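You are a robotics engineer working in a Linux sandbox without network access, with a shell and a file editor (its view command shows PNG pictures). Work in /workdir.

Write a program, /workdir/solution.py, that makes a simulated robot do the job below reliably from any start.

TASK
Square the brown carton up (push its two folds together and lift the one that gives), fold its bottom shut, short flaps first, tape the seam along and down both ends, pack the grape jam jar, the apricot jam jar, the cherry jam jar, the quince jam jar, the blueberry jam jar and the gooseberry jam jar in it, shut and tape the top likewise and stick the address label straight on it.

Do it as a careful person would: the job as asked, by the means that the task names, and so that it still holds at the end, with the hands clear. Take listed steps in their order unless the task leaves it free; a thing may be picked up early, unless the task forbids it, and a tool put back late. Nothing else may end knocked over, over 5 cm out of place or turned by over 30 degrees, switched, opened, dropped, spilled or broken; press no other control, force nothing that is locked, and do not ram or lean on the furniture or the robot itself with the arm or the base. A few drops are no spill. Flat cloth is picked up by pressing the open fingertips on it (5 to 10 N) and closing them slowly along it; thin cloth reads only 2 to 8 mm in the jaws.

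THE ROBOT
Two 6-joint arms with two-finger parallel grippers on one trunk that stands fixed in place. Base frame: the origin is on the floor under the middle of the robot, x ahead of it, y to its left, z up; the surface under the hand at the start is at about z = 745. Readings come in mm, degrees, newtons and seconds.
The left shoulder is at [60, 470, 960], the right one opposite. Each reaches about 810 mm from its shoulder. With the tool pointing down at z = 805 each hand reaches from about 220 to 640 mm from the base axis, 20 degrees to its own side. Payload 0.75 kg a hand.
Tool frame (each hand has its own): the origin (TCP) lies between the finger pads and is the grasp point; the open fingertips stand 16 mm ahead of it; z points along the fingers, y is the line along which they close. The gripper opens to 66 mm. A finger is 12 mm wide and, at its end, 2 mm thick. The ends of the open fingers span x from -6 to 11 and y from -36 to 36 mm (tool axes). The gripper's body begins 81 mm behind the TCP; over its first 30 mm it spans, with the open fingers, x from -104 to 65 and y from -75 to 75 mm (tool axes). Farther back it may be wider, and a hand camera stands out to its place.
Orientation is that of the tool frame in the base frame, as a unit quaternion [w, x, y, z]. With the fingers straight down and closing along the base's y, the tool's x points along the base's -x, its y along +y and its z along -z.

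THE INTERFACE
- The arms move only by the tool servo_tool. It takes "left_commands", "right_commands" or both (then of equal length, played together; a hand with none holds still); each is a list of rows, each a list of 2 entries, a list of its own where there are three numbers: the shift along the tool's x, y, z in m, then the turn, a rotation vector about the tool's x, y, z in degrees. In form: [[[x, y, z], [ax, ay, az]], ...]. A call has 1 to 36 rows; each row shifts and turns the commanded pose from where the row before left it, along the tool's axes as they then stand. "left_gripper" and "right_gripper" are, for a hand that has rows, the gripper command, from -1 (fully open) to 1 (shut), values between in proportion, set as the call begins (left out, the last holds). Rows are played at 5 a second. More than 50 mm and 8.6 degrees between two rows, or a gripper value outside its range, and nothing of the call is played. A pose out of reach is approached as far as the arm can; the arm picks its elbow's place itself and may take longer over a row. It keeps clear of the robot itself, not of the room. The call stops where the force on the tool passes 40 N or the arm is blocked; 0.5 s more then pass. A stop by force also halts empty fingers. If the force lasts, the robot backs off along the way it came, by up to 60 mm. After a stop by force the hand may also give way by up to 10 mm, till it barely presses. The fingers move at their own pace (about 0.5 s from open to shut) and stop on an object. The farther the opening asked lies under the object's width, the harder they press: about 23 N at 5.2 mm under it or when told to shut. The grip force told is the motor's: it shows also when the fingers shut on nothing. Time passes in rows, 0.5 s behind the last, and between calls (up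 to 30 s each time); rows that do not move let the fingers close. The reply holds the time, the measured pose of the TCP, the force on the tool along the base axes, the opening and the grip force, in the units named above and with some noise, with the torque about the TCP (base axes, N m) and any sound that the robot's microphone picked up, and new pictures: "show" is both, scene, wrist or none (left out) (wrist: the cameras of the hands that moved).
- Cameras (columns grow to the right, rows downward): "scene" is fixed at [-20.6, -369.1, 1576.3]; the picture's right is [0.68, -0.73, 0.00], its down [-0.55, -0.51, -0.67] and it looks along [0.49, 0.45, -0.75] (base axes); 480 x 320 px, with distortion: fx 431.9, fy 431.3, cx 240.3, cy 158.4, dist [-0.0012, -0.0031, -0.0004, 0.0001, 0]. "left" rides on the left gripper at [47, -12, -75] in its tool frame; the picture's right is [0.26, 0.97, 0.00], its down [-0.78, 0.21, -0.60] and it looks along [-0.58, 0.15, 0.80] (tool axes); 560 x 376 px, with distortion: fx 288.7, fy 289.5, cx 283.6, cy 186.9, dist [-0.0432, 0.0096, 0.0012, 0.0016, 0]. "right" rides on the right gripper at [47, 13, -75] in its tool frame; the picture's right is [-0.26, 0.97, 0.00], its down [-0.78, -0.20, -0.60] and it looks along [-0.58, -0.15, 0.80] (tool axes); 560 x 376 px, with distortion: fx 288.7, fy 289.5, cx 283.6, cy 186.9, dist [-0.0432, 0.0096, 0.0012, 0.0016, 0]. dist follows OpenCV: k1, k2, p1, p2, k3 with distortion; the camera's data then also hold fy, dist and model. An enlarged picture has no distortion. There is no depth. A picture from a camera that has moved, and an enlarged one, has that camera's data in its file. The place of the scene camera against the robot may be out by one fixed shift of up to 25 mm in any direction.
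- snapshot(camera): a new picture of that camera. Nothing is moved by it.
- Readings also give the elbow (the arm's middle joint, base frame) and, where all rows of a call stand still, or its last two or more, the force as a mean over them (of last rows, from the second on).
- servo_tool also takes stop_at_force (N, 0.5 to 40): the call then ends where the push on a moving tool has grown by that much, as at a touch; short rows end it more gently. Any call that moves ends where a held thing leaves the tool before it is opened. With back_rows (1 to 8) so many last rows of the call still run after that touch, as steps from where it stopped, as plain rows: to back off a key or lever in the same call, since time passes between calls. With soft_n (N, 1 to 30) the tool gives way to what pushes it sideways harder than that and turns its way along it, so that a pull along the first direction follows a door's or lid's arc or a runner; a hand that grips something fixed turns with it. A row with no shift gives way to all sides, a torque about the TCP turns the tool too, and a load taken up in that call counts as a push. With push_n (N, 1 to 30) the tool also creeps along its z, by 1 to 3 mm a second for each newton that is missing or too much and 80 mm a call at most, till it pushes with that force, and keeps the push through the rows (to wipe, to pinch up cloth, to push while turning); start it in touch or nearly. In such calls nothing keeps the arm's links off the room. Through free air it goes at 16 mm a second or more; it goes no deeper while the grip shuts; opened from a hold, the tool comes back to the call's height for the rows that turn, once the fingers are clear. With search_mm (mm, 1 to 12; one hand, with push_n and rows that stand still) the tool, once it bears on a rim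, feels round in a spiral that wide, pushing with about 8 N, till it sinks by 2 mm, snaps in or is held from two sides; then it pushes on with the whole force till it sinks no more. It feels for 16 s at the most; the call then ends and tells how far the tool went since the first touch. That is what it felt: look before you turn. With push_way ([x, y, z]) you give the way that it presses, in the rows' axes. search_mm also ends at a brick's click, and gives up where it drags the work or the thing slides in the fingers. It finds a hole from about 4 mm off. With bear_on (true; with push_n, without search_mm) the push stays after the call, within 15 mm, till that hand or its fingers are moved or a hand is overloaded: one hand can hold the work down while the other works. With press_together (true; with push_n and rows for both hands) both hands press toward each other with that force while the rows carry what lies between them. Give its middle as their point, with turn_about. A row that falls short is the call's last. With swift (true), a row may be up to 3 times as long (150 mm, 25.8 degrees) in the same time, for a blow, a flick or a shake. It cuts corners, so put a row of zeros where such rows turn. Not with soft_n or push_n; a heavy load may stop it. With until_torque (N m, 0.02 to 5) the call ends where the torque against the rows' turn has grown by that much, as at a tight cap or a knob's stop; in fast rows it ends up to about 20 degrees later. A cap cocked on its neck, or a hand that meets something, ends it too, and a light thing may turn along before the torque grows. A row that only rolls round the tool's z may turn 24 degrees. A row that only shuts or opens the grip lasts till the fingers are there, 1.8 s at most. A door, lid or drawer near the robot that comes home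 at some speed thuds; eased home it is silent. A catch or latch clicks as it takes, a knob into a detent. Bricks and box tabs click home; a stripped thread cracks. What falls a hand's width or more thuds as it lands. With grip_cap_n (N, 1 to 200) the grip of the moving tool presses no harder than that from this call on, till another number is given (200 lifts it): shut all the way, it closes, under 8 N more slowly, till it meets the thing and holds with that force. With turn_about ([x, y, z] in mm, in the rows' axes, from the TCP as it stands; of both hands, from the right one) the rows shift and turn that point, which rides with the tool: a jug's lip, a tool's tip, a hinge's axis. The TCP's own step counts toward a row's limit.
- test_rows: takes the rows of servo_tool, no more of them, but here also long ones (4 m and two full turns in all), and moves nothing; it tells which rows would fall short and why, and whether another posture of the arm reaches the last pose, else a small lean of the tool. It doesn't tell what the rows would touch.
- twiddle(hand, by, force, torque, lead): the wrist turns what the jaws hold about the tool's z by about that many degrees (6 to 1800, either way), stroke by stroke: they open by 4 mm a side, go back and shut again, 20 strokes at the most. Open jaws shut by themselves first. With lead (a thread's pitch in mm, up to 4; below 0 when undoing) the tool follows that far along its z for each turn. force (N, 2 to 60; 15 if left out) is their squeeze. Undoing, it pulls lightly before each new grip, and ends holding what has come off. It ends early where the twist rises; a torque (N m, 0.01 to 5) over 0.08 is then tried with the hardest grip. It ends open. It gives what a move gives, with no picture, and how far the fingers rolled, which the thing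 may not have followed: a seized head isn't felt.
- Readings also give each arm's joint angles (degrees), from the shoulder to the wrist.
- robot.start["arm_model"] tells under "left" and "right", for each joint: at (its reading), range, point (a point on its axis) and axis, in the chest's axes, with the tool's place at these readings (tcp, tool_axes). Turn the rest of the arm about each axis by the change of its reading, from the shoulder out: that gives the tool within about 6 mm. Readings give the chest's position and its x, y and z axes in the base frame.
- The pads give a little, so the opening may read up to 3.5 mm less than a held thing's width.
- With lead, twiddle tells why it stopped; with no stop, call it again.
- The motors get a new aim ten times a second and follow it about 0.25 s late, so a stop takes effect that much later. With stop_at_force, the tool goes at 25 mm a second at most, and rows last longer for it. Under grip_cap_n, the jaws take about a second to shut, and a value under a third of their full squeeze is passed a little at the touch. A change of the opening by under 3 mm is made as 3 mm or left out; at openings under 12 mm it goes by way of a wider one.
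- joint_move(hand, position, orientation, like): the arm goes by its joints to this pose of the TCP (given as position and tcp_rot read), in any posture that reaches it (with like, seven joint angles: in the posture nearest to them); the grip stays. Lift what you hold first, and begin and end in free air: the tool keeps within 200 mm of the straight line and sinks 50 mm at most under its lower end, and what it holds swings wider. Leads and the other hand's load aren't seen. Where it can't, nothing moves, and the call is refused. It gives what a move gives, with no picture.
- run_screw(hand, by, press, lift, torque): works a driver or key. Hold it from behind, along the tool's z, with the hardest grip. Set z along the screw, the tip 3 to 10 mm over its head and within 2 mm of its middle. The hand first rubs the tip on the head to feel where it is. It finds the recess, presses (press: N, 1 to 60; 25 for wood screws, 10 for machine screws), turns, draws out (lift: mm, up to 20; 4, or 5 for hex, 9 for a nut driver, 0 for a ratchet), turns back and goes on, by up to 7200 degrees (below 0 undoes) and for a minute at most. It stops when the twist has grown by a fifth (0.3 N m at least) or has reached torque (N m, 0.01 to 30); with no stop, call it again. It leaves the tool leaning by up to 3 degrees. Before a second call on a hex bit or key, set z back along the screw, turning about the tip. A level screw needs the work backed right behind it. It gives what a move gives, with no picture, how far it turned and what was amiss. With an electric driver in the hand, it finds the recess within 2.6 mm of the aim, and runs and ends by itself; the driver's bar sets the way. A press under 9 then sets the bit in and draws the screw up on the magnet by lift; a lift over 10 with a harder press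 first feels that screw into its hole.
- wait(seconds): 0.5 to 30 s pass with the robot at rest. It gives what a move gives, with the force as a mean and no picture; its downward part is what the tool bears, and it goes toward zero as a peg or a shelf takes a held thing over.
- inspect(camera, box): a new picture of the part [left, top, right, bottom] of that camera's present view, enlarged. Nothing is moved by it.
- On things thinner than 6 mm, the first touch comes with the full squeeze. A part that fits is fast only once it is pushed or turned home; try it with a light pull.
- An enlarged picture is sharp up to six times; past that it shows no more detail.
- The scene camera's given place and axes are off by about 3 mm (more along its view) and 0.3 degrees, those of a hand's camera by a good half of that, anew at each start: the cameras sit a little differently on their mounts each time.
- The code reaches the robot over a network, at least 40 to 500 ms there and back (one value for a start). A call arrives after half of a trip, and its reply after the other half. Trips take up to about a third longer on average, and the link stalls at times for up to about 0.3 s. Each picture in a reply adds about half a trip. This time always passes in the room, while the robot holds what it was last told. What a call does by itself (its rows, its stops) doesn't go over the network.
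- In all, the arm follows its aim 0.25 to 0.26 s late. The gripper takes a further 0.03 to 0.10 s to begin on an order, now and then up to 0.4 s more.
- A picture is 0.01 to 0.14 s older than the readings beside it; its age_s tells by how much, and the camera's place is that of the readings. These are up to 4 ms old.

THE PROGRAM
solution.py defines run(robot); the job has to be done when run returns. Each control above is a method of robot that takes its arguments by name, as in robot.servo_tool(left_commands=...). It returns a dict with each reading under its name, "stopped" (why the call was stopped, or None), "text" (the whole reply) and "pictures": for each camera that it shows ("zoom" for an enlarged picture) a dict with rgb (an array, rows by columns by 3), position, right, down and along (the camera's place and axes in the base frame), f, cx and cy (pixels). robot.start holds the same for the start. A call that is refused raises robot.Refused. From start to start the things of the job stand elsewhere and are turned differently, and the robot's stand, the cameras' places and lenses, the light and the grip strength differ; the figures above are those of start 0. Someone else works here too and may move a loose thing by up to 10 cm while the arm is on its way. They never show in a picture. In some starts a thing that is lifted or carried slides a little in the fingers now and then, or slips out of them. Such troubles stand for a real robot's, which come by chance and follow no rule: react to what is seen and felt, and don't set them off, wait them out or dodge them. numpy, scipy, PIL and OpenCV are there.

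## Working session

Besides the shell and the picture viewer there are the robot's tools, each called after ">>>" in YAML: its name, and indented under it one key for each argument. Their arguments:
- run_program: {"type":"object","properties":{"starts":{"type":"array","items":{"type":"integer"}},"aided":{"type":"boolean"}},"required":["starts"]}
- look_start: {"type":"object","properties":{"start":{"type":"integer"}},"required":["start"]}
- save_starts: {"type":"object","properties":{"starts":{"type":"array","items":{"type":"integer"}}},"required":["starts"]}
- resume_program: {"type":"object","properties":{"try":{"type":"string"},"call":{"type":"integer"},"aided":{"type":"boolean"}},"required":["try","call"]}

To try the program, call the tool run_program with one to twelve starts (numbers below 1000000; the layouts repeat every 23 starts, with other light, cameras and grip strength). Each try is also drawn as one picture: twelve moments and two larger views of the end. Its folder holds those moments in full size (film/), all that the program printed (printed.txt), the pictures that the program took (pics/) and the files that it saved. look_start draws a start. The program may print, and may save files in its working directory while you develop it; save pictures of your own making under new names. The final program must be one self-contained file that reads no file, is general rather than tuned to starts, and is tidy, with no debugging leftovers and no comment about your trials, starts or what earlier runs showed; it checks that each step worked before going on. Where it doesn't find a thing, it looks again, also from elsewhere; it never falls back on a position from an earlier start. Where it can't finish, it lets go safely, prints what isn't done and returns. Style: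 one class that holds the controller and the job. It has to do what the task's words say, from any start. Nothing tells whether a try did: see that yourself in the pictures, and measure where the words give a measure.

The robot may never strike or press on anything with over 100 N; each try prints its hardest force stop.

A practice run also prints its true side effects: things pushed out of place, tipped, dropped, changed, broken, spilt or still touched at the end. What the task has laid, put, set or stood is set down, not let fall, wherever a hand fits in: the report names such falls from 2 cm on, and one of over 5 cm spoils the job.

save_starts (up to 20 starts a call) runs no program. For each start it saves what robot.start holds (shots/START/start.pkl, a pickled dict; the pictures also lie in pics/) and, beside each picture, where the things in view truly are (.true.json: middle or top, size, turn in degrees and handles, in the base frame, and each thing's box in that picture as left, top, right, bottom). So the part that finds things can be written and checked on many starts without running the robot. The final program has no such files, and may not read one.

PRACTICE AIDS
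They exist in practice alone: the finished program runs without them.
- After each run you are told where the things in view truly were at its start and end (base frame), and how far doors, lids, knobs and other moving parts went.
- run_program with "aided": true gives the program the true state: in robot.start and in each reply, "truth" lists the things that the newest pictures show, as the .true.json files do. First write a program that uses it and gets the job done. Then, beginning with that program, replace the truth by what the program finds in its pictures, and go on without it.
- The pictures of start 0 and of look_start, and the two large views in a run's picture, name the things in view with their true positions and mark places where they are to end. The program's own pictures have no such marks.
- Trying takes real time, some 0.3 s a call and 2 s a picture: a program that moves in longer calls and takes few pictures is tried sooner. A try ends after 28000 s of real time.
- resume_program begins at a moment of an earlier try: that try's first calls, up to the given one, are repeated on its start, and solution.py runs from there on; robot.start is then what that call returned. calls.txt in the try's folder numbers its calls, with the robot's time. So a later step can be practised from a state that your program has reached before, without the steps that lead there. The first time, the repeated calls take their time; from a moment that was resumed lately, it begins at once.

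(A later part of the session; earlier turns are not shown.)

```bash
cd /workdir && sed -n 1,340p p5_job.py
```

```text
    # ------------------------------------------------------------------ setting the carton up

    def site(self, points, x, y, enough=40):
        """A place near this one where the points that belong to it keep well clear of everything."""
        places = [vec(x + dx, y + dy) for dx in range(-10, 21, 5) for dy in range(-60, 36, 5)]
        return max(places, key=lambda place: min(gaps(points(place), self.fixed()).min(), enough)
                   - 0.2 * np.linalg.norm(place - vec(x, y)))

    def at_work(self, state):
        """The carton upright where both hands have room to work on it, and the right arm can run the gun along it."""
        def placed(place):
            return changed(state, place, WORK_YAW + place[1] / 10, 0)

        def points(place):
            return np.r_[outline(placed(place)), skin([block((-135, -32, 0), (140, 32, 60), *carton_pose(placed(place)))])]

        return placed(self.site(points, 335, 0, 14))

    def opening(self, state):
        """The hand that hooks the flat in this state, its poses and the pinning hand's, and how well all that suits."""
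        value, side = gaps(outline(state), self.fixed()).min() + 4, 1 if state[1] > 0 else -1
        if value < 0:
            return None, None, None, value - 50
        hooks, pins = HANDS[::side]
        hook, hook_room = self.choose(hooks, partial(hooking, side), product((-35, -15), (45, 55, 65)),
                                      [(state, 0, 10), (state, 0), (state, 40), (state, 90)])
        pin, pin_room = self.choose(pins, partial(pinning, side, state), product((0, -15, 15, -30, 30), (1, -1)),
                                    [(145, 30), (140, 0), (100, 0)], width=0)
        return side, hook, pin, min(value, hook_room, pin_room, self.standing_up(changed(state, skew=39))[1])

    def lay_out(self):
        """Slide the flat to where both hands can work on it, its folds near and far."""
        places = [changed(self.box, vec(x, side * y) + 170 * heading(side * yaw)[:2], side * yaw)
                  for x, y, yaw, side in product((198, 212), range(15, 96, 10), (0, 5, 10), (1, -1))]
        places.sort(key=lambda state: abs(abs(state[1]) - 55) + 3 * abs(abs(state[2]) - 4) + abs(state[0] - 368)
                    + 0.3 * abs(state[1] - self.box[1]))
        goal, value = best(places, lambda state: self.opening(state)[-1], enough=8)
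        self.note("GOAL", goal[:3], round(value))
        for _ in range(7):
            if abs(wrap(self.box[2])) < 20 and self.opening(self.box)[-1] > min(3, value - 3):
                return
            self.slide(goal)
        raise RuntimeError("the flat carton won't slide into place")

    def way_to_slide(self, goal):
        """Search for a way to slide the flat to the goal; gives the first grip on it and the states that it passes."""
        start, cell = self.box, vec(14, 14, 8)
        target = np.r_[goal[:2] - start[:2], wrap(goal[2] - start[2])] / cell
        grips = [(facing, left, right) for facing in (0, 90, 180, 270) for left in range(-70, 136, 34)
                 for right in (left, left - 34, left + 34) if max(abs(left), abs(right)) < (136 if facing % 180 else 75)]

        def state(node):
            return start + np.r_[cell * node, np.zeros(10)]

        @cache
        def free(node):
            return gaps(outline(state(node)), self.fixed()).min()

        @cache
        def fits(node, hand, facing, along):
            return self.suits(hand, [squeezing(hand, facing, along, state(node), 6)])[0]

        def room(node, grip):
            if free(node) < min(3, free((0, 0, 0))) or sin(state(node)[2] + grip[0]) < 0.1:
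                return -99
            return min(max(free(node), 0), *[fits(node, hand, grip[0], along) for hand, along in zip(HANDS, grip[1:])])

        queue, seen = [(0, 0, (((0, 0, 0), grip),)) for grip in grips], set()
        while queue and len(seen) < 30000:
            _, cost, way = heappop(queue)
            node, grip = way[-1]
            if way[-1] in seen or seen.add(way[-1]) or room(node, grip) < -4:
                continue
            if abs(node - target).max() <= 0.5:
                leg = [state(node) for node, _ in takewhile(lambda part: part[1] == way[0][1], way)]
                self.note("WAY", len(seen), round(cost), [(state(n)[:3].round().tolist(), g) for (n, g), (_, h) in zip(way, way[1:] + ((0, 0),)) if g != h])
                return way[0][1], leg[1:-1] + [goal] if len(leg) == len(way) else leg[1:]
            cost += max(0, 8 - room(node, grip)) / 3 + abs(grip[1] - grip[2]) / 200
            moves = [(tuple(a + b for a, b in zip(node, by)), grip, np.linalg.norm(by))
                     for by in product((-1, 0, 1), repeat=3)]
            for near, other, length in moves + [(node, other, 6) for other in grips if node != (0, 0, 0)]:
                heappush(queue, (cost + length + 3 * np.linalg.norm(near - target), cost + length, (*way, (near, other))))
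        raise RuntimeError("the hands have no room round the flat carton")

    def slide(self, goal):
        """Squeeze the flat between both hands, and slide it as far toward the goal as one grip allows."""
        start, (grip, path) = self.box, self.way_to_slide(goal)
        hands = {hand: partial(squeezing, hand, grip[0], along) for hand, along in zip(HANDS, grip[1:])}
        self.go_both(hands, [(start, 10, 40), (path[-1],)])
        self.confirm()

        def squeeze(state, force):
            return {hand: SIDE[hand] * force * heading(state[2] + grip[0]) for hand in HANDS}

        self.move_both(hands, (start, 9, 12), (start, 9), grip=66, step=8)
        self.move_both(hands, (start, -2), step=2, pushes=squeeze(start, 7))
        self.move_both(hands, *[(state, -2) for state in path], step=8, pushes=squeeze(path[-1], 7))
        self.move_both(hands, (path[-1], 8), step=3, pushes=squeeze(start, 0))
        self.move_both(hands, (path[-1], 15, 50))
        self.find_carton(path[-1], start)

    def open_up(self):
        """Pin the flat's lower side down, push the far fold against the pin and lift it."""
        self.lay_out()
        flat, (_, u, v) = self.box, ground(self.box)
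        side, hooking_at, pin = self.opening(flat)[:3]
        (hooks, pins), pull, hook = HANDS[::side], unit(u + 0.28 * side * v), partial(hooking_at, flat)
        self.go(pins, pin(145, 30), pin(100, 0))
        self.go(hooks, moved(hook(0, 10), 40 * EZ), hook(90))
        self.confirm()
        self.move(pins, pin(140, 8), grip=0)
        self.move(pins, pin(140, -7), step=2)
        level = self.lag(pins)[2] - 7
        self.note("table", round(level, 1))
        self.move(pins, pin(140, level + 5.5), pin(126, level + 5.5), step=2)
        self.settle(pins, 1)
        self.move(pins, pin(114, level + 5.5), pin(111, level + 3), pin(108, level - 1), step=2)
        self.note("landed", round(self.lag(pins)[2] - 1, 1))
        self.move(pins, pin(108, level + 2), push=-10 * EZ)
        self.track([self.view(hooks)], [flat])
        hook = partial(hooking_at, self.box)
        self.move(hooks, moved(hook(0, 10), 12 * EZ), hook(0, 10), step=4, grip=66)
        self.move(hooks, hook(0), step=3, push=-4 * pull)
        self.move(hooks, hook(6), hook(12), step=4)
        self.note_state()
        self.move(pins, pin(100, level + 2), step=3, push=4 * side * v - 10 * EZ)
        self.play({hand: [self.aim(hand)] * 3 for hand in HANDS}, pushes={pins: 5 * pull - 25 * EZ, hooks: -10 * pull})
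        self.move(hooks, hook(18, 0, 136), hook(25, 0, 136), step=4)
        self.note_state()
        self.move(hooks, *[hook(angle, 3, 130) for angle in range(30, 91, 5)], step=12)
        self.note_state()
        self.move(hooks, *[hook(angle, 3, 130) for angle in range(85, 34, -5)], hook(35, 25), step=15, push=0 * EZ)
        self.move(pins, pin(100, level + 10), pin(145, 30), push=0 * EZ)
        self.find_carton(changed(flat, flat[:2] - 15 * u[:2], skew=39), flat)
        if self.box[4] < 20:
            raise RuntimeError("the carton stays flat")

    def standing_up(self, lying):
        """The right hand's poses that stand the lying tube up with its folds left and right, and how well they suit."""
        upright = [changed(lying, 0, 90 - diagonal(skew)[1], 0, skew) for skew in (lying[4], 90, 135)]
        points = outline(*upright)
        end = changed(upright[0], self.site(lambda place: points + vec(*place, 0), 345, 40))
        option, value = best(product((-65, -80), (0, -15, 15), (25, 35), (1, -1)),
                             lambda o: self.suits("right", carrying(lying, end, 90, 2, *o))[0])
        return (option and carrying(lying, end, 90, 2, *option), end), value

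    def carry(self, hand, poses, end):
        """Take the carton by a flap and set it down in another state."""
        if not poses:
            raise RuntimeError(f"the {hand} hand can't reach the flap")
        self.go(hand, *poses)
        self.confirm()
        self.move(hand, poses[1], step=15, grip=66)
        if not 0.8 < self.grip(hand, 0) < 9:
            raise RuntimeError("the jaws missed the flap")
        self.move(hand, *poses[2:-2])
        self.move(hand, poses[-2], step=3)
        self.note_state()
        self.grip(hand, 30)
        self.move(hand, poses[-1])
        self.find_carton(end)

    def stand_up(self):
        self.carry("right", *self.standing_up(self.box)[0])

    def turn_to(self, place, yaw):
        """Lift the upright carton a little by a long flap, and set it down at this place and yaw, or halfway there."""
        start = self.box
        turns = sorted((wrap(yaw - start[2]), wrap(yaw + 180 - start[2])), key=abs)
        options = [(hand, changed(start, place, start[2] + share * turn), 35, flap, along, lean, 0, roll)
                   for share in (1, 0.5) for turn in turns if abs(turn) < 125 for lean in (0, 15, -15)
                   for along in (0, -40, 40) for hand in HANDS for flap in (2, 0) for roll in (1, -1)]
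        (hand, *option), _ = best(options, lambda o: self.suits(o[0], carrying(start, *o[1:]))[0], 6)
        self.note("TURN", hand, option[0][:3], option[1:], round(_))
        self.carry(hand, carrying(start, *option), option[0])

    def square_up(self):
        """Squeeze the two folds toward each other, farther each time, until the tube springs back square."""
        farthest = 142
        for _ in range(4):
            if self.box[4] > 85:
                return
            if abs(wrap(2 * (self.box[2] + diagonal(self.box[4])[1] - 90))) > 12:
                self.turn_to(self.box[:2], 90 - diagonal(self.box[4])[1])
            place, skew = self.box[:2], self.box[4]
            hands = {hand: partial(cradling, hand, place) for hand in HANDS}
            self.go_both(hands, [(skew, 70), (skew,), (150,)])
            self.confirm()
            self.move_both(hands, (skew, 5), grip=26, step=15)
            self.move_both(hands, *[(angle, -4) for angle in np.linspace(skew, farthest, 12)], step=10)
            self.note_state()
            self.call("wait", seconds=6)
            self.move_both(hands, *[(angle,) for angle in np.linspace(farthest, 80, 7)], (80, 40), step=10)
            self.find_carton(changed(self.box, yaw=90 - diagonal(90)[1], skew=90))
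            farthest = farthest + 5
        raise RuntimeError("the carton won't stay square")

    def centre(self):
        """Set the open carton where both hands and the tape gun have room."""
        for _ in range(3):
            goal = self.at_work(self.box)
            if np.linalg.norm(self.box[:2] - goal[:2]) < 10 and abs(wrap(2 * (self.box[2] - goal[2]))) < 3:
                return
            self.turn_to(goal[:2], goal[2])

    # ------------------------------------------------------------------ flaps

    def upright(self):
        """The upright carton's middle, and the ways along it (away from the robot) and across it."""
        if abs(wrap(self.box[2] - WORK_YAW)) > 90:
            self.box = np.r_[self.box[:2], wrap(self.box[2] + 180), self.box[3:5],
                             np.roll(self.box[5:].reshape(2, 4), 2, 1).ravel()]
        return carton_pose(self.box)[0], *ground(self.box)[1:]

    def start_short_flap(self, flap):
        """Take an upright short flap in the jaws and roll it inward; unlike a push, that doesn't shift the carton."""
        self.upright()
        first, blocks = self.box[5 + flap], self.fixed() + plates(self.box)[4:7:2]

        def rolling(hand, along, lean, roll, angle, back=0):
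            return backed(pinching(self.box, flap, angle, 25, along, lean, roll), back)

        def score(option):
            poses = [rolling(*option, *key) for key in ((first, 70), (first,), (25,), (48,))]
            return self.suits(option[0], poses, blocks, 30)[0]

        option, value = best(product(HANDS[::2 - flap], (0, 15, -15), (0, 10, -10, 20, -20), (1, -1)), score, 6)
        self.note("START", option, round(value))
        hand, roll = option[0], partial(rolling, *option)
        self.go(hand, roll(first, 70), roll(48))
        self.confirm()
        self.move(hand, roll(first), step=15, grip=44)
        self.grip(hand, 0)
        self.move(hand, *map(roll, np.linspace(first, 48, 10)), push=-6 * EZ)
        self.note_state()
        self.move(hand, *map(roll, (40, 32, 24)), push=0 * EZ)
        self.grip(hand, 30)
        self.move(hand, roll(22, 75))
        self.find_carton(changed(self.box, upper=np.where(np.arange(4) == flap, 24, self.box[5:9])), self.box)

    def crease_short_flaps(self, deepest):
        """Fold each short flap in beyond level while the other hand backs the carton, and let it spring back."""
        for flap in (1, 3):
            self.upright()
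            if self.box[5 + flap] < 15:
                self.start_short_flap(flap)
        M, u, _ = self.upright()
        first = {"left": self.box[8], "right": self.box[6]}
        options = list(product((20, 30), (0, 10, -10, 20, -20, 30, -30), (1, -1)))
        hands = {hand: self.plan(hand, partial(folding, M, -SIDE[hand] * u, False, 44, 0), options,
                                 [(first[hand], 95, 18), (0, 15), (45, 50), (90, 50), (deepest, 50)]) for hand in HANDS}
        for hand in HANDS:
            self.go(hand, hands[hand](first[hand], 95, 18), hands[hand](90, 50))
        self.confirm()
        self.play({hand: line(self.aim(hand), [hands[hand](first[hand], 55, out) for out in (18, 4)], 12)
                   for hand in HANDS}, dict.fromkeys(HANDS, 44))
        for hand in HANDS:
            sweep = [hands[hand](angle, 54) for angle in np.linspace(first[hand], deepest, 9)]
            self.move(hand, *sweep, *sweep[:1:-1], step=12)
        self.move_both(hands, (20, 95, 10))
        self.find_carton(changed(self.box, upper=(self.box[5], 55, self.box[7], 55)))
        if min(self.box[6], self.box[8]) < 30:
            raise RuntimeError("a short flap stays up")

    def hold_short_flaps(self):
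        """The open right hand holds both short flaps down, one under each finger; returns its pose over them."""
        M, u, v = self.upright()
        left = partial(folding, M, u, False, 0, 20, 35, 0, 1)
        right = partial(folding, M, -u, False, 66, 15, 0, -14, -1)
        self.go("left", left(20, 85), left(90, 42))
        self.go("right", right(30, 90), right(92, 66), moved(right(92, 67), 60 * EZ))
        self.confirm()
        self.move("left", left(45, 50), left(70, 44), left(93, 42), step=12, grip=0)
        self.move("right", right(35, 55), right(45, 52), right(70, 52), right(92, 54), step=12, grip=66)
        self.move("right", moved(right(92, 69), -3 * EZ), step=5, push=-6 * EZ)
        self.move("left", left(70, 44), left(45, 50), left(10, 95, 10), step=12)
        self.box = changed(self.box, upper=(self.box[5], 90, self.box[7], 90))
        self.note_state()
        return moved(right(92, 67), 70 * EZ)

    def start_long_flap(self, empty):
        """The left hand folds its long flap over the short ones; gives the poses by which it lets go again.

        The empty carton would slide away from a push, so there the jaws take the flap and roll it.
        """
        (M, _, v), beside = self.upright(), self.fixed() + self.other_arm("left")
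        if empty:
            roll = self.plan("left", lambda along, lean, roll, angle: pinching(self.box, 2, angle, 16, along, lean, roll),
                             product((-70, -55), (55, 45), (1, -1)), [(0,), (25,), (45,)], beside)
            self.go("left", backed(roll(0), 70), roll(65))
            self.move("left", roll(0), step=15, grip=40)
            self.grip("left", 0)
            self.move("left", *map(roll, range(5, 46, 5)), push=-8 * EZ)
            return [roll(55), roll(65)], [roll(55), roll(45), roll(35)], backed(roll(30), 70)
        push = self.plan("left", partial(creeping, M, -v), product((-60, -75), (50, 35, 65), (-1, 1)),
                         [(0, 95, 25), (0, 58), (48, 52), (65, 52)], beside, 0)
        self.go("left", push(0, 95, 25), push(65, 52))
        self.move("left", push(0, 62, 20), step=12, grip=0)
        self.move("left", *[push(angle, 60) for angle in (0, 8, 15, 22, 30)], push(40, 55), push(48, 52), step=8)
        return [push(65, 52)], [push(45, 55), push(25, 60)], push(10, 95, 10)

    def shut_flaps(self, empty):
        """Shut the upper flaps, short ones first; the left hand ends astride the seam and holds them."""
        self.crease_short_flaps(115 if empty else 106)
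        above = self.hold_short_flaps()
        M, u, v = self.upright()
        onward, back, away = self.start_long_flap(empty)
        self.note_state()
        self.move("right", above, step=12, push=0 * EZ)
        self.move("left", *onward, step=8, push=-12 * EZ * empty)
        self.box = changed(self.box, upper=(self.box[5], 90, 65, 90))
        self.note_state()

        def pushing(middle, side, roll, angle, radius, out=0):
            return folding(M, v, True, 0, np.interp(angle, (60, 90), (middle, -45)), 30, side, roll, angle, radius, out)

        right = self.plan("right", pushing, product((15, 0, -15), (0, 10, -10, 20, -20, 30, -30), (-1, 1)),
                          [(0, 95, 30), (0, 50), (45, 50), (90, 50)], self.fixed() + self.other_arm("right"), 0)
        self.go("right", right(0, 95, 30), right(90, 50))
        self.move("right", right(0, 60, 20), step=12, grip=0)
        self.move("right", *[right(angle, 61) for angle in (0, 8, 15, 22, 30)], right(45, 55), right(60, 52), step=8)
        self.note_state()
        self.move("right", right(75, 50), right(90, 48), step=8, push=-15 * EZ)
        self.note_state()
        self.move("left", *back, step=8, push=0 * EZ)
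        self.grip("left", 30)
        self.move("left", away)
        self.box = changed(self.box, upper=(85, 90, 32, 90))
        self.note_state()

        def astride(along, side, roll, angle, radius, out=0):
            return creeping(M, -v, along, side, roll, angle, radius, out - 33, 0)

        left = self.plan("left", astride, product((-15, -25), (50, 40, 60), (-1, 1)), [(0, 100, 5), (30, 52), (90, 38)],
                         self.fixed() + self.other_arm("left"))
        self.go("left", left(0, 100, 5), left(90, 38))
        self.grip("left", 66)
        self.move("left", left(10, 55), left(30, 52), left(45, 48), left(60, 44), step=10)
        self.move("left", left(75, 41), left(90, 38), step=6, push=-25 * EZ)
```

```bash
cd /workdir && sed -n 341,640p p5_job.py
```

```text
        self.note_state()
        self.move("right", right(70, 55), moved(right(60, 55), 60 * EZ - 50 * v), step=12, push=0 * EZ)
        self.find_carton(changed(self.box, upper=SHUT), hands=["right"])
        if self.box[5:9].min() < 80:
            raise RuntimeError("a flap has sprung open")

    # ------------------------------------------------------------------ tape

    def holding_gun(self, place, axes, spot=np.zeros(3)):
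        """The right hand's pose that has this spot of the gun at the place, and the gun's axes so."""
        point, R = self.grasp
        return place + axes @ (point - spot), axes @ R

    def take_gun(self):
        """Take the tape gun by its handle, and see how it sits in the jaws."""
        self.grasp = vec(48, 0, -7), down(0, -34)
        self.find_gun()
        pose = self.holding_gun(*self.gun)
        self.go("right", backed(pose, 70), pose)
        self.move("right", backed(pose, 35), grip=56)
        self.confirm_gun()
        self.settle("right", 1.5)
        self.move("right", pose, step=10)
        if not 14 < self.grip("right", 0) < 28:
            raise RuntimeError("the jaws missed the tape gun")
        self.things.pop("gun")
        self.carry_gun()
        self.shift("right", 30 * EZ, step=6)
        self.shift("right", 110 * EZ)
        self.see_grasp()

    def carry_gun(self):
        point, R = self.grasp
        self.load["right"] = GUN_MASS, (GUN_CENTRE - point) @ R, (skin(GUN, 30) - point) @ R

    def put_gun(self):
        pose = self.holding_gun(*self.gun_home)
        self.go("right", moved(pose, 110 * EZ), pose)
        self.move("right", moved(pose, 20 * EZ))
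        self.move("right", pose, step=4)
        self.load["right"] = NO_LOAD
        self.move("right", pose, pose, pose)
        self.grip("right", 56)
        self.move("right", moved(backed(pose, 60), 20 * EZ))
        self.lay_gun(*self.gun_home)

    def lay_gun(self, place, axes):
        self.gun = place, axes
        self.things["gun"] = [(place + axes @ middle, axes, half) for middle, _, half in GUN]

    def run_tape(self):
        """Roll tape up the far wall, along the seam and down the near wall, and cut it there."""
        M, u, v = self.upright()
        top, spot = M + (HINGE[0] + BOARD / 2) * EZ, (ROLLER - self.grasp[0]) @ self.grasp[1]
        heard = []

        def at(along, height, tilt):
            return self.holding_gun(top + along * u + height * EZ, gun_axes(u, tilt), ROLLER)

        def roll(*keys, step=6, push=None):
            heard.append(self.move("right", *[at(*key) for key in keys], step=step, turn=3, about=spot,
                                   push=None if push is None else push[0] * u + push[1] * EZ))
            self.note_roller(top, u)

        self.go("right", at(135, 50, -19), at(135, -40, -19), at(0, 12, -25), at(-115, -50, -50))
        self.note_gun()
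        roll((135, -40, -19), step=15)
        roll((121, -40, -19), (116, -40, -19), step=3)
        top += self.bear("right", -7 * u, spot)
        roll((116, -10, -19), step=5)
        roll((116, 4, -19), (109, 16, -19), step=4, push=(-1, 0))
        roll((92, 17, -19), (92, 12, -19), step=4, push=(0, 0))
        top += self.bear("right", -12 * EZ, spot)
        roll((50, 12, -19), step=8)
        self.hold_aside(M, u, v)
        roll((-40, 12, -25), (-95, 12, -40), step=10)
        roll((-108, 12, -45), step=4, push=(-2, -8))
        roll((-122, 8, -48), (-126, -4, -51), step=4, push=(0, 0))
        roll((-122, -14, -55), (-116, -14, -55), step=2)
        top += self.bear("right", 6 * u, spot, 6)
        roll((-116, -40, -55), step=4)
        roll((-115, -42, -48), (-114, -42, -36))
        roll((-126, -38, -36), push=(0, 0))
        roll((-136, -10, -36), (-140, 30, -30))
        self.note("heard", heard)
        self.shift("left", 60 * EZ, push=0 * EZ)

    def hold_aside(self, M, u, v):
        """The left hand leaves the seam and holds the carton down beside it."""
        def pressing(roll, height):
            return tips_at(M + 52 * v - 15 * u + (HINGE[0] + 5 + height) * EZ, frame(slant(-v, 45), y=roll * u))

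        side = self.plan("left", pressing, [(1,), (-1,)], [(50,), (0,)])
        self.move("left", *[moved(self.aim("left"), by) for by in (15 * EZ, 60 * EZ - 30 * u + 60 * v)],
                  step=12, push=0 * EZ)
        self.go("left", side(50), side(0))
        self.move("left", side(0), step=8)
        self.move("left", side(-1), side(-1), push=-25 * EZ)

    def close_end(self, empty):
        self.find_carton()
        self.shut_flaps(empty)
        self.mark("shut%d" % empty)
        self.tape_end()

    def tape_end(self):
        self.take_gun()
        self.run_tape()
        self.put_gun()
        self.find_carton()

    # ------------------------------------------------------------------ turning over

    def righting(self, lying):
        """A hand and its poses that stand the carton from its side on its shut end, and how well they suit."""
        end, walls = self.at_work(lying), plates(lying)[:4]

        def score(option):
            poses = carrying(lying, end, 5, 2, 0, *option[1:])
            return min(self.suits(option[0], poses, width=50)[0], self.suits(option[0], poses[:2], walls, 50)[0] + 10)

        option, value = best(product(HANDS, (30, 15, 0, -15, -30), (30, 22), (1, -1)), score)
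        self.note("righting", option, round(value))
        return option and (option[0], carrying(lying, end, 5, 2, 0, *option[1:]), end), value

    def tip_over(self):
        """Lift the carton by its end walls near an upper edge, and lay it on its side as it swings round."""
        M, _, v = self.upright()
        yaw, corner = self.box[2], M - 56 * v + 34 * EZ

        def lying(x, y, turned):
            return carton(x, y, turned, 90, 180 - self.box[4], lower=SHUT)

        def keys(x, y, turned):
            end, across = vec(x, y, TABLE + 129.5) + 34 * heading(turned + 90), heading(turned + 90)
            return [(corner + 40 * EZ, yaw, -25, 15), (corner, yaw, -25, 8), (corner, yaw, -25, 0),
                    (corner + 25 * EZ, yaw, -25, 0), (end - 80 * across + 80 * EZ, turned, -25, 0)] + [
                (end - 80 * (1 - t) * across + 80 * (1 - t**1.6) * EZ, turned, 15 - 25 * t, 0)
                for t in np.linspace(0, 1, 7)] + [(end, turned, -10, 4), (end + 50 * EZ, turned, -20, 20)]

        def planned(*place):
            return {hand: self.choose(hand, partial(tipping, hand), [(1,), (-1,)], keys(*place)) for hand in HANDS}

        def score(place):
            value = gaps(outline(lying(*place)), self.fixed()).min()
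            if value > 0:
                value = min(value, *[found[1] for found in planned(*place).values()])
            return min(value, self.righting(lying(*place))[1]) if value > 0 else value - 20

        places = sorted(product((380, 365, 395), range(5, 86, 20), (-60, -50, -70)),
                        key=lambda place: abs(place[0] - 380) + abs(place[1] - M[1] - 5) + 2 * abs(place[2] + 60))
        place, value = best(places, score, enough=6)
        self.note("TIP", place, round(value))
        hands, path = {hand: found[0] for hand, found in planned(*place).items()}, keys(*place)
        self.go_both(hands, path)
        self.confirm()
        for first, last, step, force in ((1, 2, 12, 0), (2, 3, 2, 7), (3, 4, 6, 7), (4, 5, 10, 7), (5, 12, 10, 7),
                                         (12, 13, 1, 0), (13, 14, 12, 0)):
            self.move_both(hands, *path[first:last], step=step, grip=66,
                           pushes={hand: -SIDE[hand] * force * heading(path[first][1]) for hand in HANDS})
            self.note_state()
        self.find_carton(lying(*place), self.box)
        if self.box[3] < 45:
            raise RuntimeError("the carton hasn't tipped")

    def right_up(self):
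        found, value = self.righting(self.box)
        if value < -8:
            raise RuntimeError("no hand reaches the lying carton's flap")
        self.carry(*found)

    # ------------------------------------------------------------------ packing

    def spread_flaps(self):
        """Bend the short flaps outward, to make room for the hand."""
        self.upright()

        def rolling(flap, lean, roll, angle, back=0):
            return backed(pinching(self.box, flap, angle, 29, 0, lean, roll), back)

        hands = {hand: self.plan(hand, partial(rolling, 2 - SIDE[hand]), product((0, -15, 15, -30, 30), (1, -1)),
                                 [(0, 60), (0,), (-25,), (-55,), (-30, 50)]) for hand in HANDS}
        self.go_both(hands, [(0, 60), (-55,)])
        self.confirm()
        self.move_both(hands, (0,), grip=44)
        self.move_both(hands, (0,), (0,), (0,), grip=0)
        self.move_both(hands, *[(-angle,) for angle in range(5, 56, 5)], pushes=dict.fromkeys(HANDS, -3 * EZ))
        self.move_both(hands, *[(-angle,) for angle in range(50, 29, -5)], pushes=dict.fromkeys(HANDS, 0 * EZ))
        self.move_both(hands, (-30,), (-30,), grip=30)
        self.move_both(hands, (-30, 55))
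        self.find_carton(changed(self.box, upper=(0, -27, 0, -27)))

    def pack(self, name):
        """Lift a jar off its board and stand it in its place in the carton."""
        along, across = SLOTS[JARS.index(name)]
        self.find_jar(name)
        others = self.fixed(name)

        def slot(height):
            M, u, v = self.upright()
            R = rot(u, 10 * across) @ rot(v, -11 * along) @ frame(-EZ, x=-across * v)
            place = M + 62 * along * u + 31 * across * v
            return tips_at(vec(*place[:2], TABLE + (7.5 if along else 3.5) + JAR_HEIGHT - 14 + height), R)

        def jar(turn, height):
            return tips_at(vec(*self.jars[name], LID_LEVEL - 14 + height), rot(EZ, turn) @ slot(0)[1])

        def poses(turn):
            return [jar(turn, 45), jar(turn, 0), jar(turn, 170), slot(170), slot(0)]

        turn, _ = best(sorted(range(-170, 181, 10), key=abs), lambda turn: self.suits("left", poses(turn), others)[0], 6)
        self.go("left", *poses(turn))
        self.grip("left", 66)
        self.confirm_jar(name)
        self.move("left", jar(turn, 20))
        self.settle("left")
        self.move("left", jar(turn, 0), step=8)
        if not 40 < self.grip("left", 0) < 56:
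            raise RuntimeError(f"the jaws missed the {name} jam jar")
        self.things.pop(name)
        self.load["left"] = 0.15, vec(0, 0, 30), NO_LOAD[2]
        self.move("left", jar(turn, 20), step=8)
        self.move("left", jar(turn, 170), slot(170), step=30)
        self.track([self.view("right")], [self.box])
        self.move("left", slot(110))
        self.settle("left")
        self.move("left", slot(15), step=12)
        self.move("left", slot(-2), step=4)
        self.load["left"] = NO_LOAD
        self.grip("left", 57)
        self.move("left", slot(150), step=15)
        self.note_jars()

    # ------------------------------------------------------------------ label

    def stick_label(self):
        """Peel the label off its feeder, lay it along the carton's top and wipe it down."""
        M, u, v = self.upright()
        line_of_label = M + (HINGE[0] + BOARD / 2) * EZ - 25 * v
        self.find_label()
        middle, way = self.label

        def taking(turn, roll, along, height):
            R = frame(slant(rot(EZ, turn) @ way, 65), x=roll * np.cross(EZ, way))
            return tips_at(middle + (along - LABEL_LENGTH / 2) * way + height * EZ, R)

        def laying(turn, roll, along, height):
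            R = rot(v, 5) @ rot(EZ, yaw_of(u) - yaw_of(way)) @ taking(turn, roll, 0, 0)[1]
            return tips_at(line_of_label + along * u + height * EZ, R)

        def wiping(roll, along, height):
            return tips_at(line_of_label + along * u + (height + 2) * EZ, frame(slant(-v, 30), y=roll * v))

        def score(option):
            poses = [taking(*option, *key) for key in ((-40, 15), (13, 0), (25, 95))]
            return min(self.suits("right", poses, self.fixed("feeder") + plates(self.box), 30)[0],
                       self.suits("right", [laying(*option, -18, 110), laying(*option, -85, 30)], width=30)[0])

        option, value = best(product((30, 15, 0, 45, -15, 60), (1, -1)), score)
        self.note("LABEL", option, round(value))
        take, lay = partial(taking, *option), partial(laying, *option)
        wipe = self.plan("left", wiping, [(1,), (-1,)], [(50, 90), (45, 0), (-50, 0)], width=0)
        self.go("right", take(-40, 15), take(13, 0), take(25, 95))
        self.move("right", take(-15, 3), step=10, grip=26)
        self.confirm_label()
        self.settle("right")
        self.move("right", take(13, 0), step=6)
        self.grip("right", 0)
        self.move("right", take(13, 15), take(16, 35), take(22, 60), take(25, 95), step=5)
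        self.note_label()
        self.go("left", wipe(50, 110), wipe(45, 0), wipe(-50, 0))
        self.go("right", lay(-18, 110), lay(-41, 24))
        self.move("right", lay(-18, 80))
        self.move("right", *[lay(*key) for key in ((-18, 62), (-27, 50), (-36, 36), (-41, 24))], step=5)
        self.move("left", wipe(45, 12), grip=0)
        self.move("left", wipe(45, -1), step=4, push=-8 * EZ)
        self.move("left", wipe(10, -1), step=8)
        self.grip("right", 14)
        self.move("right", lay(-55, 22), lay(-85, 35), step=5)
        self.shift("right", 60 * EZ - 80 * EY)
        self.move("left", wipe(-50, -1), step=8)
        self.shift("left", 100 * EZ, push=0 * EZ)
        self.note_label()

    # ------------------------------------------------------------------ the job

    def steps(self):
        return [("finding the things", self.find_things),
                ("opening the carton", self.open_up),
                ("standing it up", self.stand_up),
                ("squaring it", self.square_up),
                ("placing it", self.centre),
                ("shutting and taping its bottom", partial(self.close_end, True)),
                ("laying it on its side", self.tip_over),
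                ("turning it over", self.right_up),
                ("placing it for packing", self.centre),
                ("spreading its flaps", self.spread_flaps),
                *[(f"packing the {name} jam jar", partial(self.pack, name)) for name in JARS],
                ("shutting and taping its top", partial(self.close_end, False)),
                ("sticking the label on", self.stick_label)]
```

```bash
cd /workdir && cat dev2.py; cat lg.sh; cat mont.py
```

```text
import pickle, traceback, copy, time, os, sys
np.set_printoptions(precision=1, suppress=True, linewidth=250)
WALLS = ('front', 'right', 'back', 'left')
def short(t): return t['name'].replace('brown carton ', '').replace(' jam jar', '')
def true_tube(T):
    """middle, axes (u, n, w) and skew from truth parts"""
    def res(x):
        K = rot(x[3:6]); u, n, w = K.T; s = u*cos(x[6]) + n*sin(x[6]); A = x[:3] - 100*u - 70*s
        P = [A, A+200*u, A+200*u+140*s, A+140*s, A]; o = []
        for k, name in enumerate(WALLS):
            d = unit(P[k+1]-P[k]); m = np.cross(w, d); c = (P[k]+P[k+1])/2 - 1.75*m
            t = T.get('brown carton' if k == 0 else name+' wall')
            if t: o += list(c - t['centre'])
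            if t and k: o += list(30*(w - t['axis'])) + [2*((180-x[6] if k == 2 else x[6]) - t['now'])]
            for e, sg in (('bottom', 1), ('top', -1)):
                t = T.get(f'{name} {e} flap')
                if t:
                    pv = c + sg*HINGE[k % 2]*w
                    o += list(pv - t['pivot']) + list(.5*(pv + 35.5*(sg*w*cos(t['now']) + m*sin(t['now'])) - t['centre'])) + list(30*(-sg*d - t['axis']))
        return np.array(o)
    if len(res(np.zeros(7))) < 15: return None
    for v in ([90,0,0], [0,0,0], [180,0,0], [-90,0,0], [0,0,120], [0,170,0], [60,60,60]):
        s = least_squares(res, np.r_[350, 0, 800, v, 60], max_nfev=60)
        if np.sqrt(np.mean(s.fun**2)) < 1.5: return s.x[:3], rot(s.x[3:6]), s.x[6]
def true_state(T, guess):
    fit = true_tube(T)
    if fit is None: return None
    M, K, th = fit; G = rot(EZ, guess[2]) @ rot(EX, guess[3]); out = []
    for S, order, flip in (((1,1,1), (0,1,2,3), 0), ((-1,-1,1), (2,3,0,1), 0), ((1,-1,-1), (2,1,0,3), 1), ((-1,1,-1), (0,3,2,1), 1)):
        A = K*S; yaw = yaw_of(A[:, 0]); roll = np.degrees(np.arctan2(A[2, 1], A[2, 2]))
        fl = [T.get(f'{WALLS[k]} {e} flap', {}).get('now', guess[5+4*i+j]) for i, e in enumerate(('top', 'bottom') if flip else ('bottom', 'top')) for j, k in enumerate(order)]
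        out.append((np.trace(G.T @ A), vec(*M[:2], guess[2]+wrap(yaw-guess[2]), roll, 180-th if flip else th, *fl), M[2], np.degrees(np.arcsin(A[2, 0]))))
    return max(out, key=lambda o: o[0])[1:]
def fmt(s): return ' '.join(f'{x:.0f}' for x in s[:2]) + ' y%.1f r%.0f k%.1f [' % tuple(s[2:5]) + ' '.join(f'{x:.0f}' for x in s[5:9]) + '|' + ' '.join(f'{x:.0f}' for x in s[9:]) + ']'
class Dev(Packer):
    SKIP = ('robot', 'last', 'f', 'LOG', 'ST', 'n', 'DATA', 'fresh', 't0')
    def __init__(s, robot):
        s.f = open('log.txt', 'w'); s.LOG = []; s.ST = {}; s.n = 0; s.T = {}; s.fresh = {}; s.DATA = []; s.stage = ''; s.quiet = 0; s.t0 = time.time()
        s.dry = getattr(robot, 'dry', False) is True
        super().__init__(robot); s.absorb(robot.start)
        if 'RESUME' in globals() and not s.dry:
            s.n, S = pickle.load(open('/workdir/runs/'+RESUME[0]+'/st.pkl', 'rb'))[RESUME[1]]; s.__dict__.update(S)
    def absorb(s, r):
        if r.get('truth') is not None and r.get('pictures'):
            s.fresh = {short(t): t for t in r['truth']}; s.T.update(s.fresh)
    def mark(s, name):
        s.ST[name] = (s.n, copy.deepcopy({k: v for k, v in s.__dict__.items() if k not in s.SKIP and not callable(v)}))
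        pickle.dump(s.ST, open('st.pkl', 'wb')); s.note('MARK', name, 'call', s.n, 't%.0f' % s.last['t'], 'cpu%.0f' % time.process_time())
    def note(s, *a):
        if str(a[0]) != 'choose' or not s.quiet: print(*a, file=s.f, flush=True)
    def opening(s, *a):
        s.quiet += 1; r = super().opening(*a); s.quiet -= 1; return r
    def choose(s, *a, **k):
        s.quiet += 1; r = super().choose(*a, **k); s.quiet -= 1; return r
    def plan(s, hand, *a, **k):
        maker, value = s.choose(hand, *a, **k)
        if value < 8: s.note('  PLAN', hand, sys._getframe(1).f_code.co_name, round(value), [x for x in maker.args if np.ndim(x) == 0])
        if value < -8: raise RuntimeError(f"the {hand} hand has no room")
        return maker
    def call(s, tool, **a):
        r = super().call(tool, **a); s.n += 1; s.absorb(r)
        if tool in ('servo_tool', 'joint_move') and not s.dry:
            hands = [h for h in HANDS if h+'_commands' in a or a.get('hand') == h]
            o = f"{s.n} {sys._getframe(1).f_code.co_name[0]}{s.where()}"
            for h in hands: o += f" |{h[0]} {s.measured(h)[0].round()} e{s.lag(h).round(1)} F{np.array(r[h+'_ft_force']).round()} w{r[h+'_gripper_width']:.0f}"
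            if r.get('stopped'): o += ' STOP ' + r['stopped'][:130]
            if 'out of reach' in r['text']: o += ' TEXT ' + r['text'][r['text'].find('out of reach')-20:][:260].replace('\n', ' ')
            if r.get('heard'): o += ' HEARD ' + str(r['heard'])
            s.note('.' + ' '.join(o.replace('. ', ' ').replace('.]', ']').replace('-0 ', '0 ').replace('-0]', '0]').split()).replace('[ ', '['))
        return r
    def where(s):
        f = sys._getframe(2)
        while f.f_code.co_name in ('play', 'move', 'swing', 'go', 'shift', 'grip', 'move_both', 'go_both', 'call', 'roll'): f = f.f_back
        return f' {f.f_code.co_name}:{f.f_lineno}'
    def view(s, hand):
        if s.dry: return {'hand': hand}
        v = super().view(hand); v['truth'] = s.fresh; v['n'] = s.n; v['arms'] = {h: (s.arm[h], s.read_joints(h)+s.errors[h][:6], s.last[h+'_gripper_width']) for h in HANDS}
        return v
    def scene(s):
        s.call('snapshot', camera='scene'); return s.fresh
    def keep(s, kind, views, **k):
        s.DATA.append(dict(kind=kind, stage=s.stage, n=s.n, views=[{**v, 'rgb': cv2.imencode('.png', v['rgb'])[1], 'clear': None} for v in views], things=copy.deepcopy(s.things), **k))
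    def truth_of(s, views):
        T = {}
        for v in views: T.update(v['truth'])
        return T
    def true_box(s, views, guesses):
        T = {**s.scene(), **s.truth_of(views)}
        out = [(true_state(T, g), g) for g in guesses]
        if out[0][0] is None: return None
        return min(out, key=lambda o: abs(o[0][0]-o[1])[2:].sum())[0][0]
    def track(s, views, guesses):
        if s.dry: s.box = guesses[0]; return
        true = s.true_box(views, guesses)
        s.keep('carton', views, guesses=list(guesses), true=true, by=sys._getframe(1).f_code.co_name)
        if true is None: s.note('  NO TRUTH'); s.box = guesses[0]; return
        s.note('  BOX', fmt(true), ' guess', fmt(guesses[0]) if abs(true-guesses[0]).max() > 2 else 'same')
        s.box = true.copy(); s.box[3] = 90*round(true[3]/90)
    def note_state(s):
        if s.dry: return
        t = true_state(s.scene(), s.box); s.note('  state', 'none' if t is None else fmt(t[0]) + ' z%.0f p%.0f' % (t[1]-TABLE, t[2]))
    def truth_things(s):
        T = s.T; f = lambda t: (vec(*t['centre'][:2], TABLE), rot(EZ, t['yaw']))
        s.things = {}
        for k, name in (('feeder', 'label feeder'), ('board', 'jam jar board')):
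            a, b, c = T[name]['size']; s.things[k] = [block((-a/2, -b/2, 0), (a/2, b/2, c), *f(T[name]))]
        s.true_label(); s.things['feeder'].append(block((-57, -38, -4), (57, 38, 0), s.label[0], rot(EZ, yaw_of(s.label[1]))))
        t = T.get('jam parcel leaflet', dict(centre=[720, 0], yaw=-90)); A = rot(EZ, t['yaw']+90)
        s.things['leaflet'] = [block((0, -210, 0), (20, 210, 282), vec(*t['centre'][:2], TABLE) - 96*A[:, 0], A @ rot(EY, 20))]
        for n in JARS: s.true_jar(n)
        s.true_gun(); s.gun_home = s.gun
    def true_label(s):
        t = s.T['address label']; s.label = vec(*t['centre'][:2], LABEL_LEVEL), heading(t['yaw']+90)
    def true_jar(s, n):
        s.jars[n] = vec(*s.T[n]['centre'][:2]); s.things[n] = [block((-23, -23, 0), (23, 23, 67), vec(*s.jars[n], TABLE))]
    def true_gun(s):
        t = s.T['red tape gun']; s.lay_gun(vec(*t['handles'][0][:2], GUN_LEVEL), rot(EZ, t['yaw']))
    def find_things(s):
        views = s.survey()
        if not s.dry:
            s.keep('survey', views); marks = common_marks(views); s.calibrate(views, *marks)
        s.truth_things(); s.box = s.true_flat()
        if not s.dry:
            s.calibrate(views, *marks, s.fixed('gun', 'leaflet')[1:] + plates(s.box)); s.keep('calibrated', [], errors=copy.deepcopy(s.errors), true=dict(s.T))
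        s.find_carton()
    def true_flat(s):
        t = s.T['inside']; c = vec(*t['top']) + rot(EZ, t['yaw']) @ vec(70, 42, 0)
        return carton(c[0], c[1], t['yaw'], 90, 2)
    def find_gun(s):
        v = s.look('right', s.gun[0] + s.gun[1] @ vec(90, 10, 0), yaw_of(s.gun[1][:, 0]) + vec(0, 20, -20), (75, 66), (300, 330))
        if not s.dry: s.keep('gun', [v], guess=s.gun, true=s.T['red tape gun']); s.true_gun()
    def confirm_gun(s):
        v = s.view('right')
        if not s.dry: s.keep('gun_near', [v], guess=s.gun, true=s.T['red tape gun'])
    def see_grasp(s):
        v = s.view('right')
        if s.dry: s.grasp = vec(47.5, -1, -7), down(0, -36.5)
        else:
            g = s.T['red tape gun']; p, R = s.measured('right'); H = (vec(*g['handles'][0])-p) @ R; C = (vec(*g['centre'])-p) @ R; d = s.grasp[1] @ (C-H)
            droop = np.degrees(np.arctan2(-d[2], d[0])); gR = down(0, -34-droop); s.grasp = -gR @ H, gR; s.note('  droop', round(droop, 1), s.grasp[0], d)
            s.keep('grasp', [v], true=g, grasp=s.grasp, pose=(p, R))
        s.carry_gun()
    def note_gun(s):
        if s.dry: return
        v = s.view('left'); s.keep('held', [v], true=s.fresh.get('red tape gun'), grasp=s.grasp, pose=s.measured('right'), box=s.box)
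    def note_roller(s, top, u):
        if s.dry: return
        g = s.scene().get('red tape gun')
        if not g: return
        H, C = vec(*g['handles'][0]), vec(*g['centre']); p, R = s.measured('right'); Z = R @ s.grasp[1].T @ EZ; d = unit(C-H); Z = unit(Z-d*(d@Z))
        X = rot(Z, -10.4) @ d; P = C + 141.5*X - 51*np.cross(Z, X); A = np.c_[u, np.cross(EZ, u), EZ]; P0 = p + R @ s.grasp[1].T @ (ROLLER - s.grasp[0])
        t = true_state(s.fresh, s.box); T = top if t is None else vec(*t[0][:2], t[1]+50.25)
        s.note('    roller', ((P-T) @ A).round(), 'vs model', ((P-P0) @ A).round(), 'box', ((T-top) @ A).round())
    def find_jar(s, name):
        if not s.dry: s.true_jar(name)
    def confirm_jar(s, name):
        v = s.view('left')
        if not s.dry: s.keep('jar', [v], name=name, guess=s.jars[name], true=s.T[name]); s.true_jar(name)
    def note_jars(s):
        v = s.view('left')
        if s.dry: return
        M, u, w = s.upright(); s.keep('packed', [v], box=s.box)
        s.note('  jars', *[f"{n[:3]}{((vec(*t['centre'])-vec(*M[:2], TABLE)) @ np.c_[u, w, EZ]).round().astype(int).tolist()}t{t['tilt']}" for n, t in s.fresh.items() if n in JARS and n not in s.things])
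    def find_label(s):
        v = s.look('right', s.label[0], yaw_of(s.label[1]) + vec(20, 0, 40), (70, 60), (240, 280))
        if not s.dry: s.keep('label', [v], guess=s.label, true=s.T['address label']); s.true_label()
    def confirm_label(s):
        v = s.view('right')
        if not s.dry: s.keep('label_near', [v], guess=s.label, true=s.T['address label'])
    def note_label(s):
        if s.dry: return
        v = [s.view(h) for h in HANDS]; s.scene(); L = s.T['address label']; M, u, w = s.upright(); s.keep('label_held', v, true=L, box=s.box)
        s.note('  label', ((vec(*L['centre'])-M) @ np.c_[u, w, EZ]).round(), 'yaw', round(wrap(L['yaw']+90-s.box[2])), 'tilt', L['tilt'], L['foot_top_z'])
    def work(s):
        steps = s.steps(); first = 0; extra = []
        if 'RESUME' in globals() and not s.dry:
            first = RESUME[1]
            if isinstance(first, str): extra = [('tape', s.tape_end)]; first = 6 if first == 'shut1' else 17
        for k, (name, step) in [(-1, e) for e in extra] + list(enumerate(steps))[first:]:
            s.stage = name; s.note('==', k, name); s.mark(k)
            if k >= globals().get('UNTIL', 99): return
            step()
        for h in HANDS: s.park(h)
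        s.note('DONE')
def run(robot):
    b = Dev(robot)
    try: b.work()
    except Exception as e: b.note('EXC', '/'.join(f'{x.name}:{x.lineno}' for x in traceback.extract_tb(e.__traceback__)[2:]), repr(e)); print('EXC', b.stage, e)
    pickle.dump(b.DATA, open('data.pkl', 'wb'))
    return b
#!/bin/sh
# lg.sh run [from-pattern] [to-pattern]: log without the swings
sed -n "/${2:-^}/,/${3:-^NEVER}/p" /workdir/runs/$1*/log.txt | grep -vE '^\.[0-9]+ s |^MARK|guess same| park:' | grep -vE "${X:-^NEVER}" | sed 's/-0 /0 /g; s/-0|/0|/g; s/-0]/0]/g; s/\[0 0 0 0|0 0 0 0\]//g' | cut -c1-${C:-170}
import cv2,numpy as np,sys,os,glob
def mont(files,cols=3,scale=1.0,out='v/m.png',rot=False):
    ims=[]
    for f in files:
        im=cv2.imread(f) if isinstance(f,str) else f
        if rot: im=np.ascontiguousarray(im[::-1,::-1])
        if scale!=1: im=cv2.resize(im,None,fx=scale,fy=scale,interpolation=cv2.INTER_CUBIC if scale>1 else cv2.INTER_AREA)
        if isinstance(f,str): cv2.putText(im,os.path.basename(f)[:-4],(3,16),0,0.55,(255,255,0),2)
        ims.append(im)
    H=max(i.shape[0] for i in ims);W=max(i.shape[1] for i in ims)
    rows=(len(ims)+cols-1)//cols
    M=np.zeros((rows*H,cols*W,3),np.uint8)
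    for k,im in enumerate(ims): M[k//cols*H:k//cols*H+im.shape[0],k%cols*W:k%cols*W+im.shape[1]]=im
    cv2.imwrite(out,M)
if __name__=='__main__':
    mont(sys.argv[4:],int(sys.argv[2]),float(sys.argv[3]),sys.argv[1])
```

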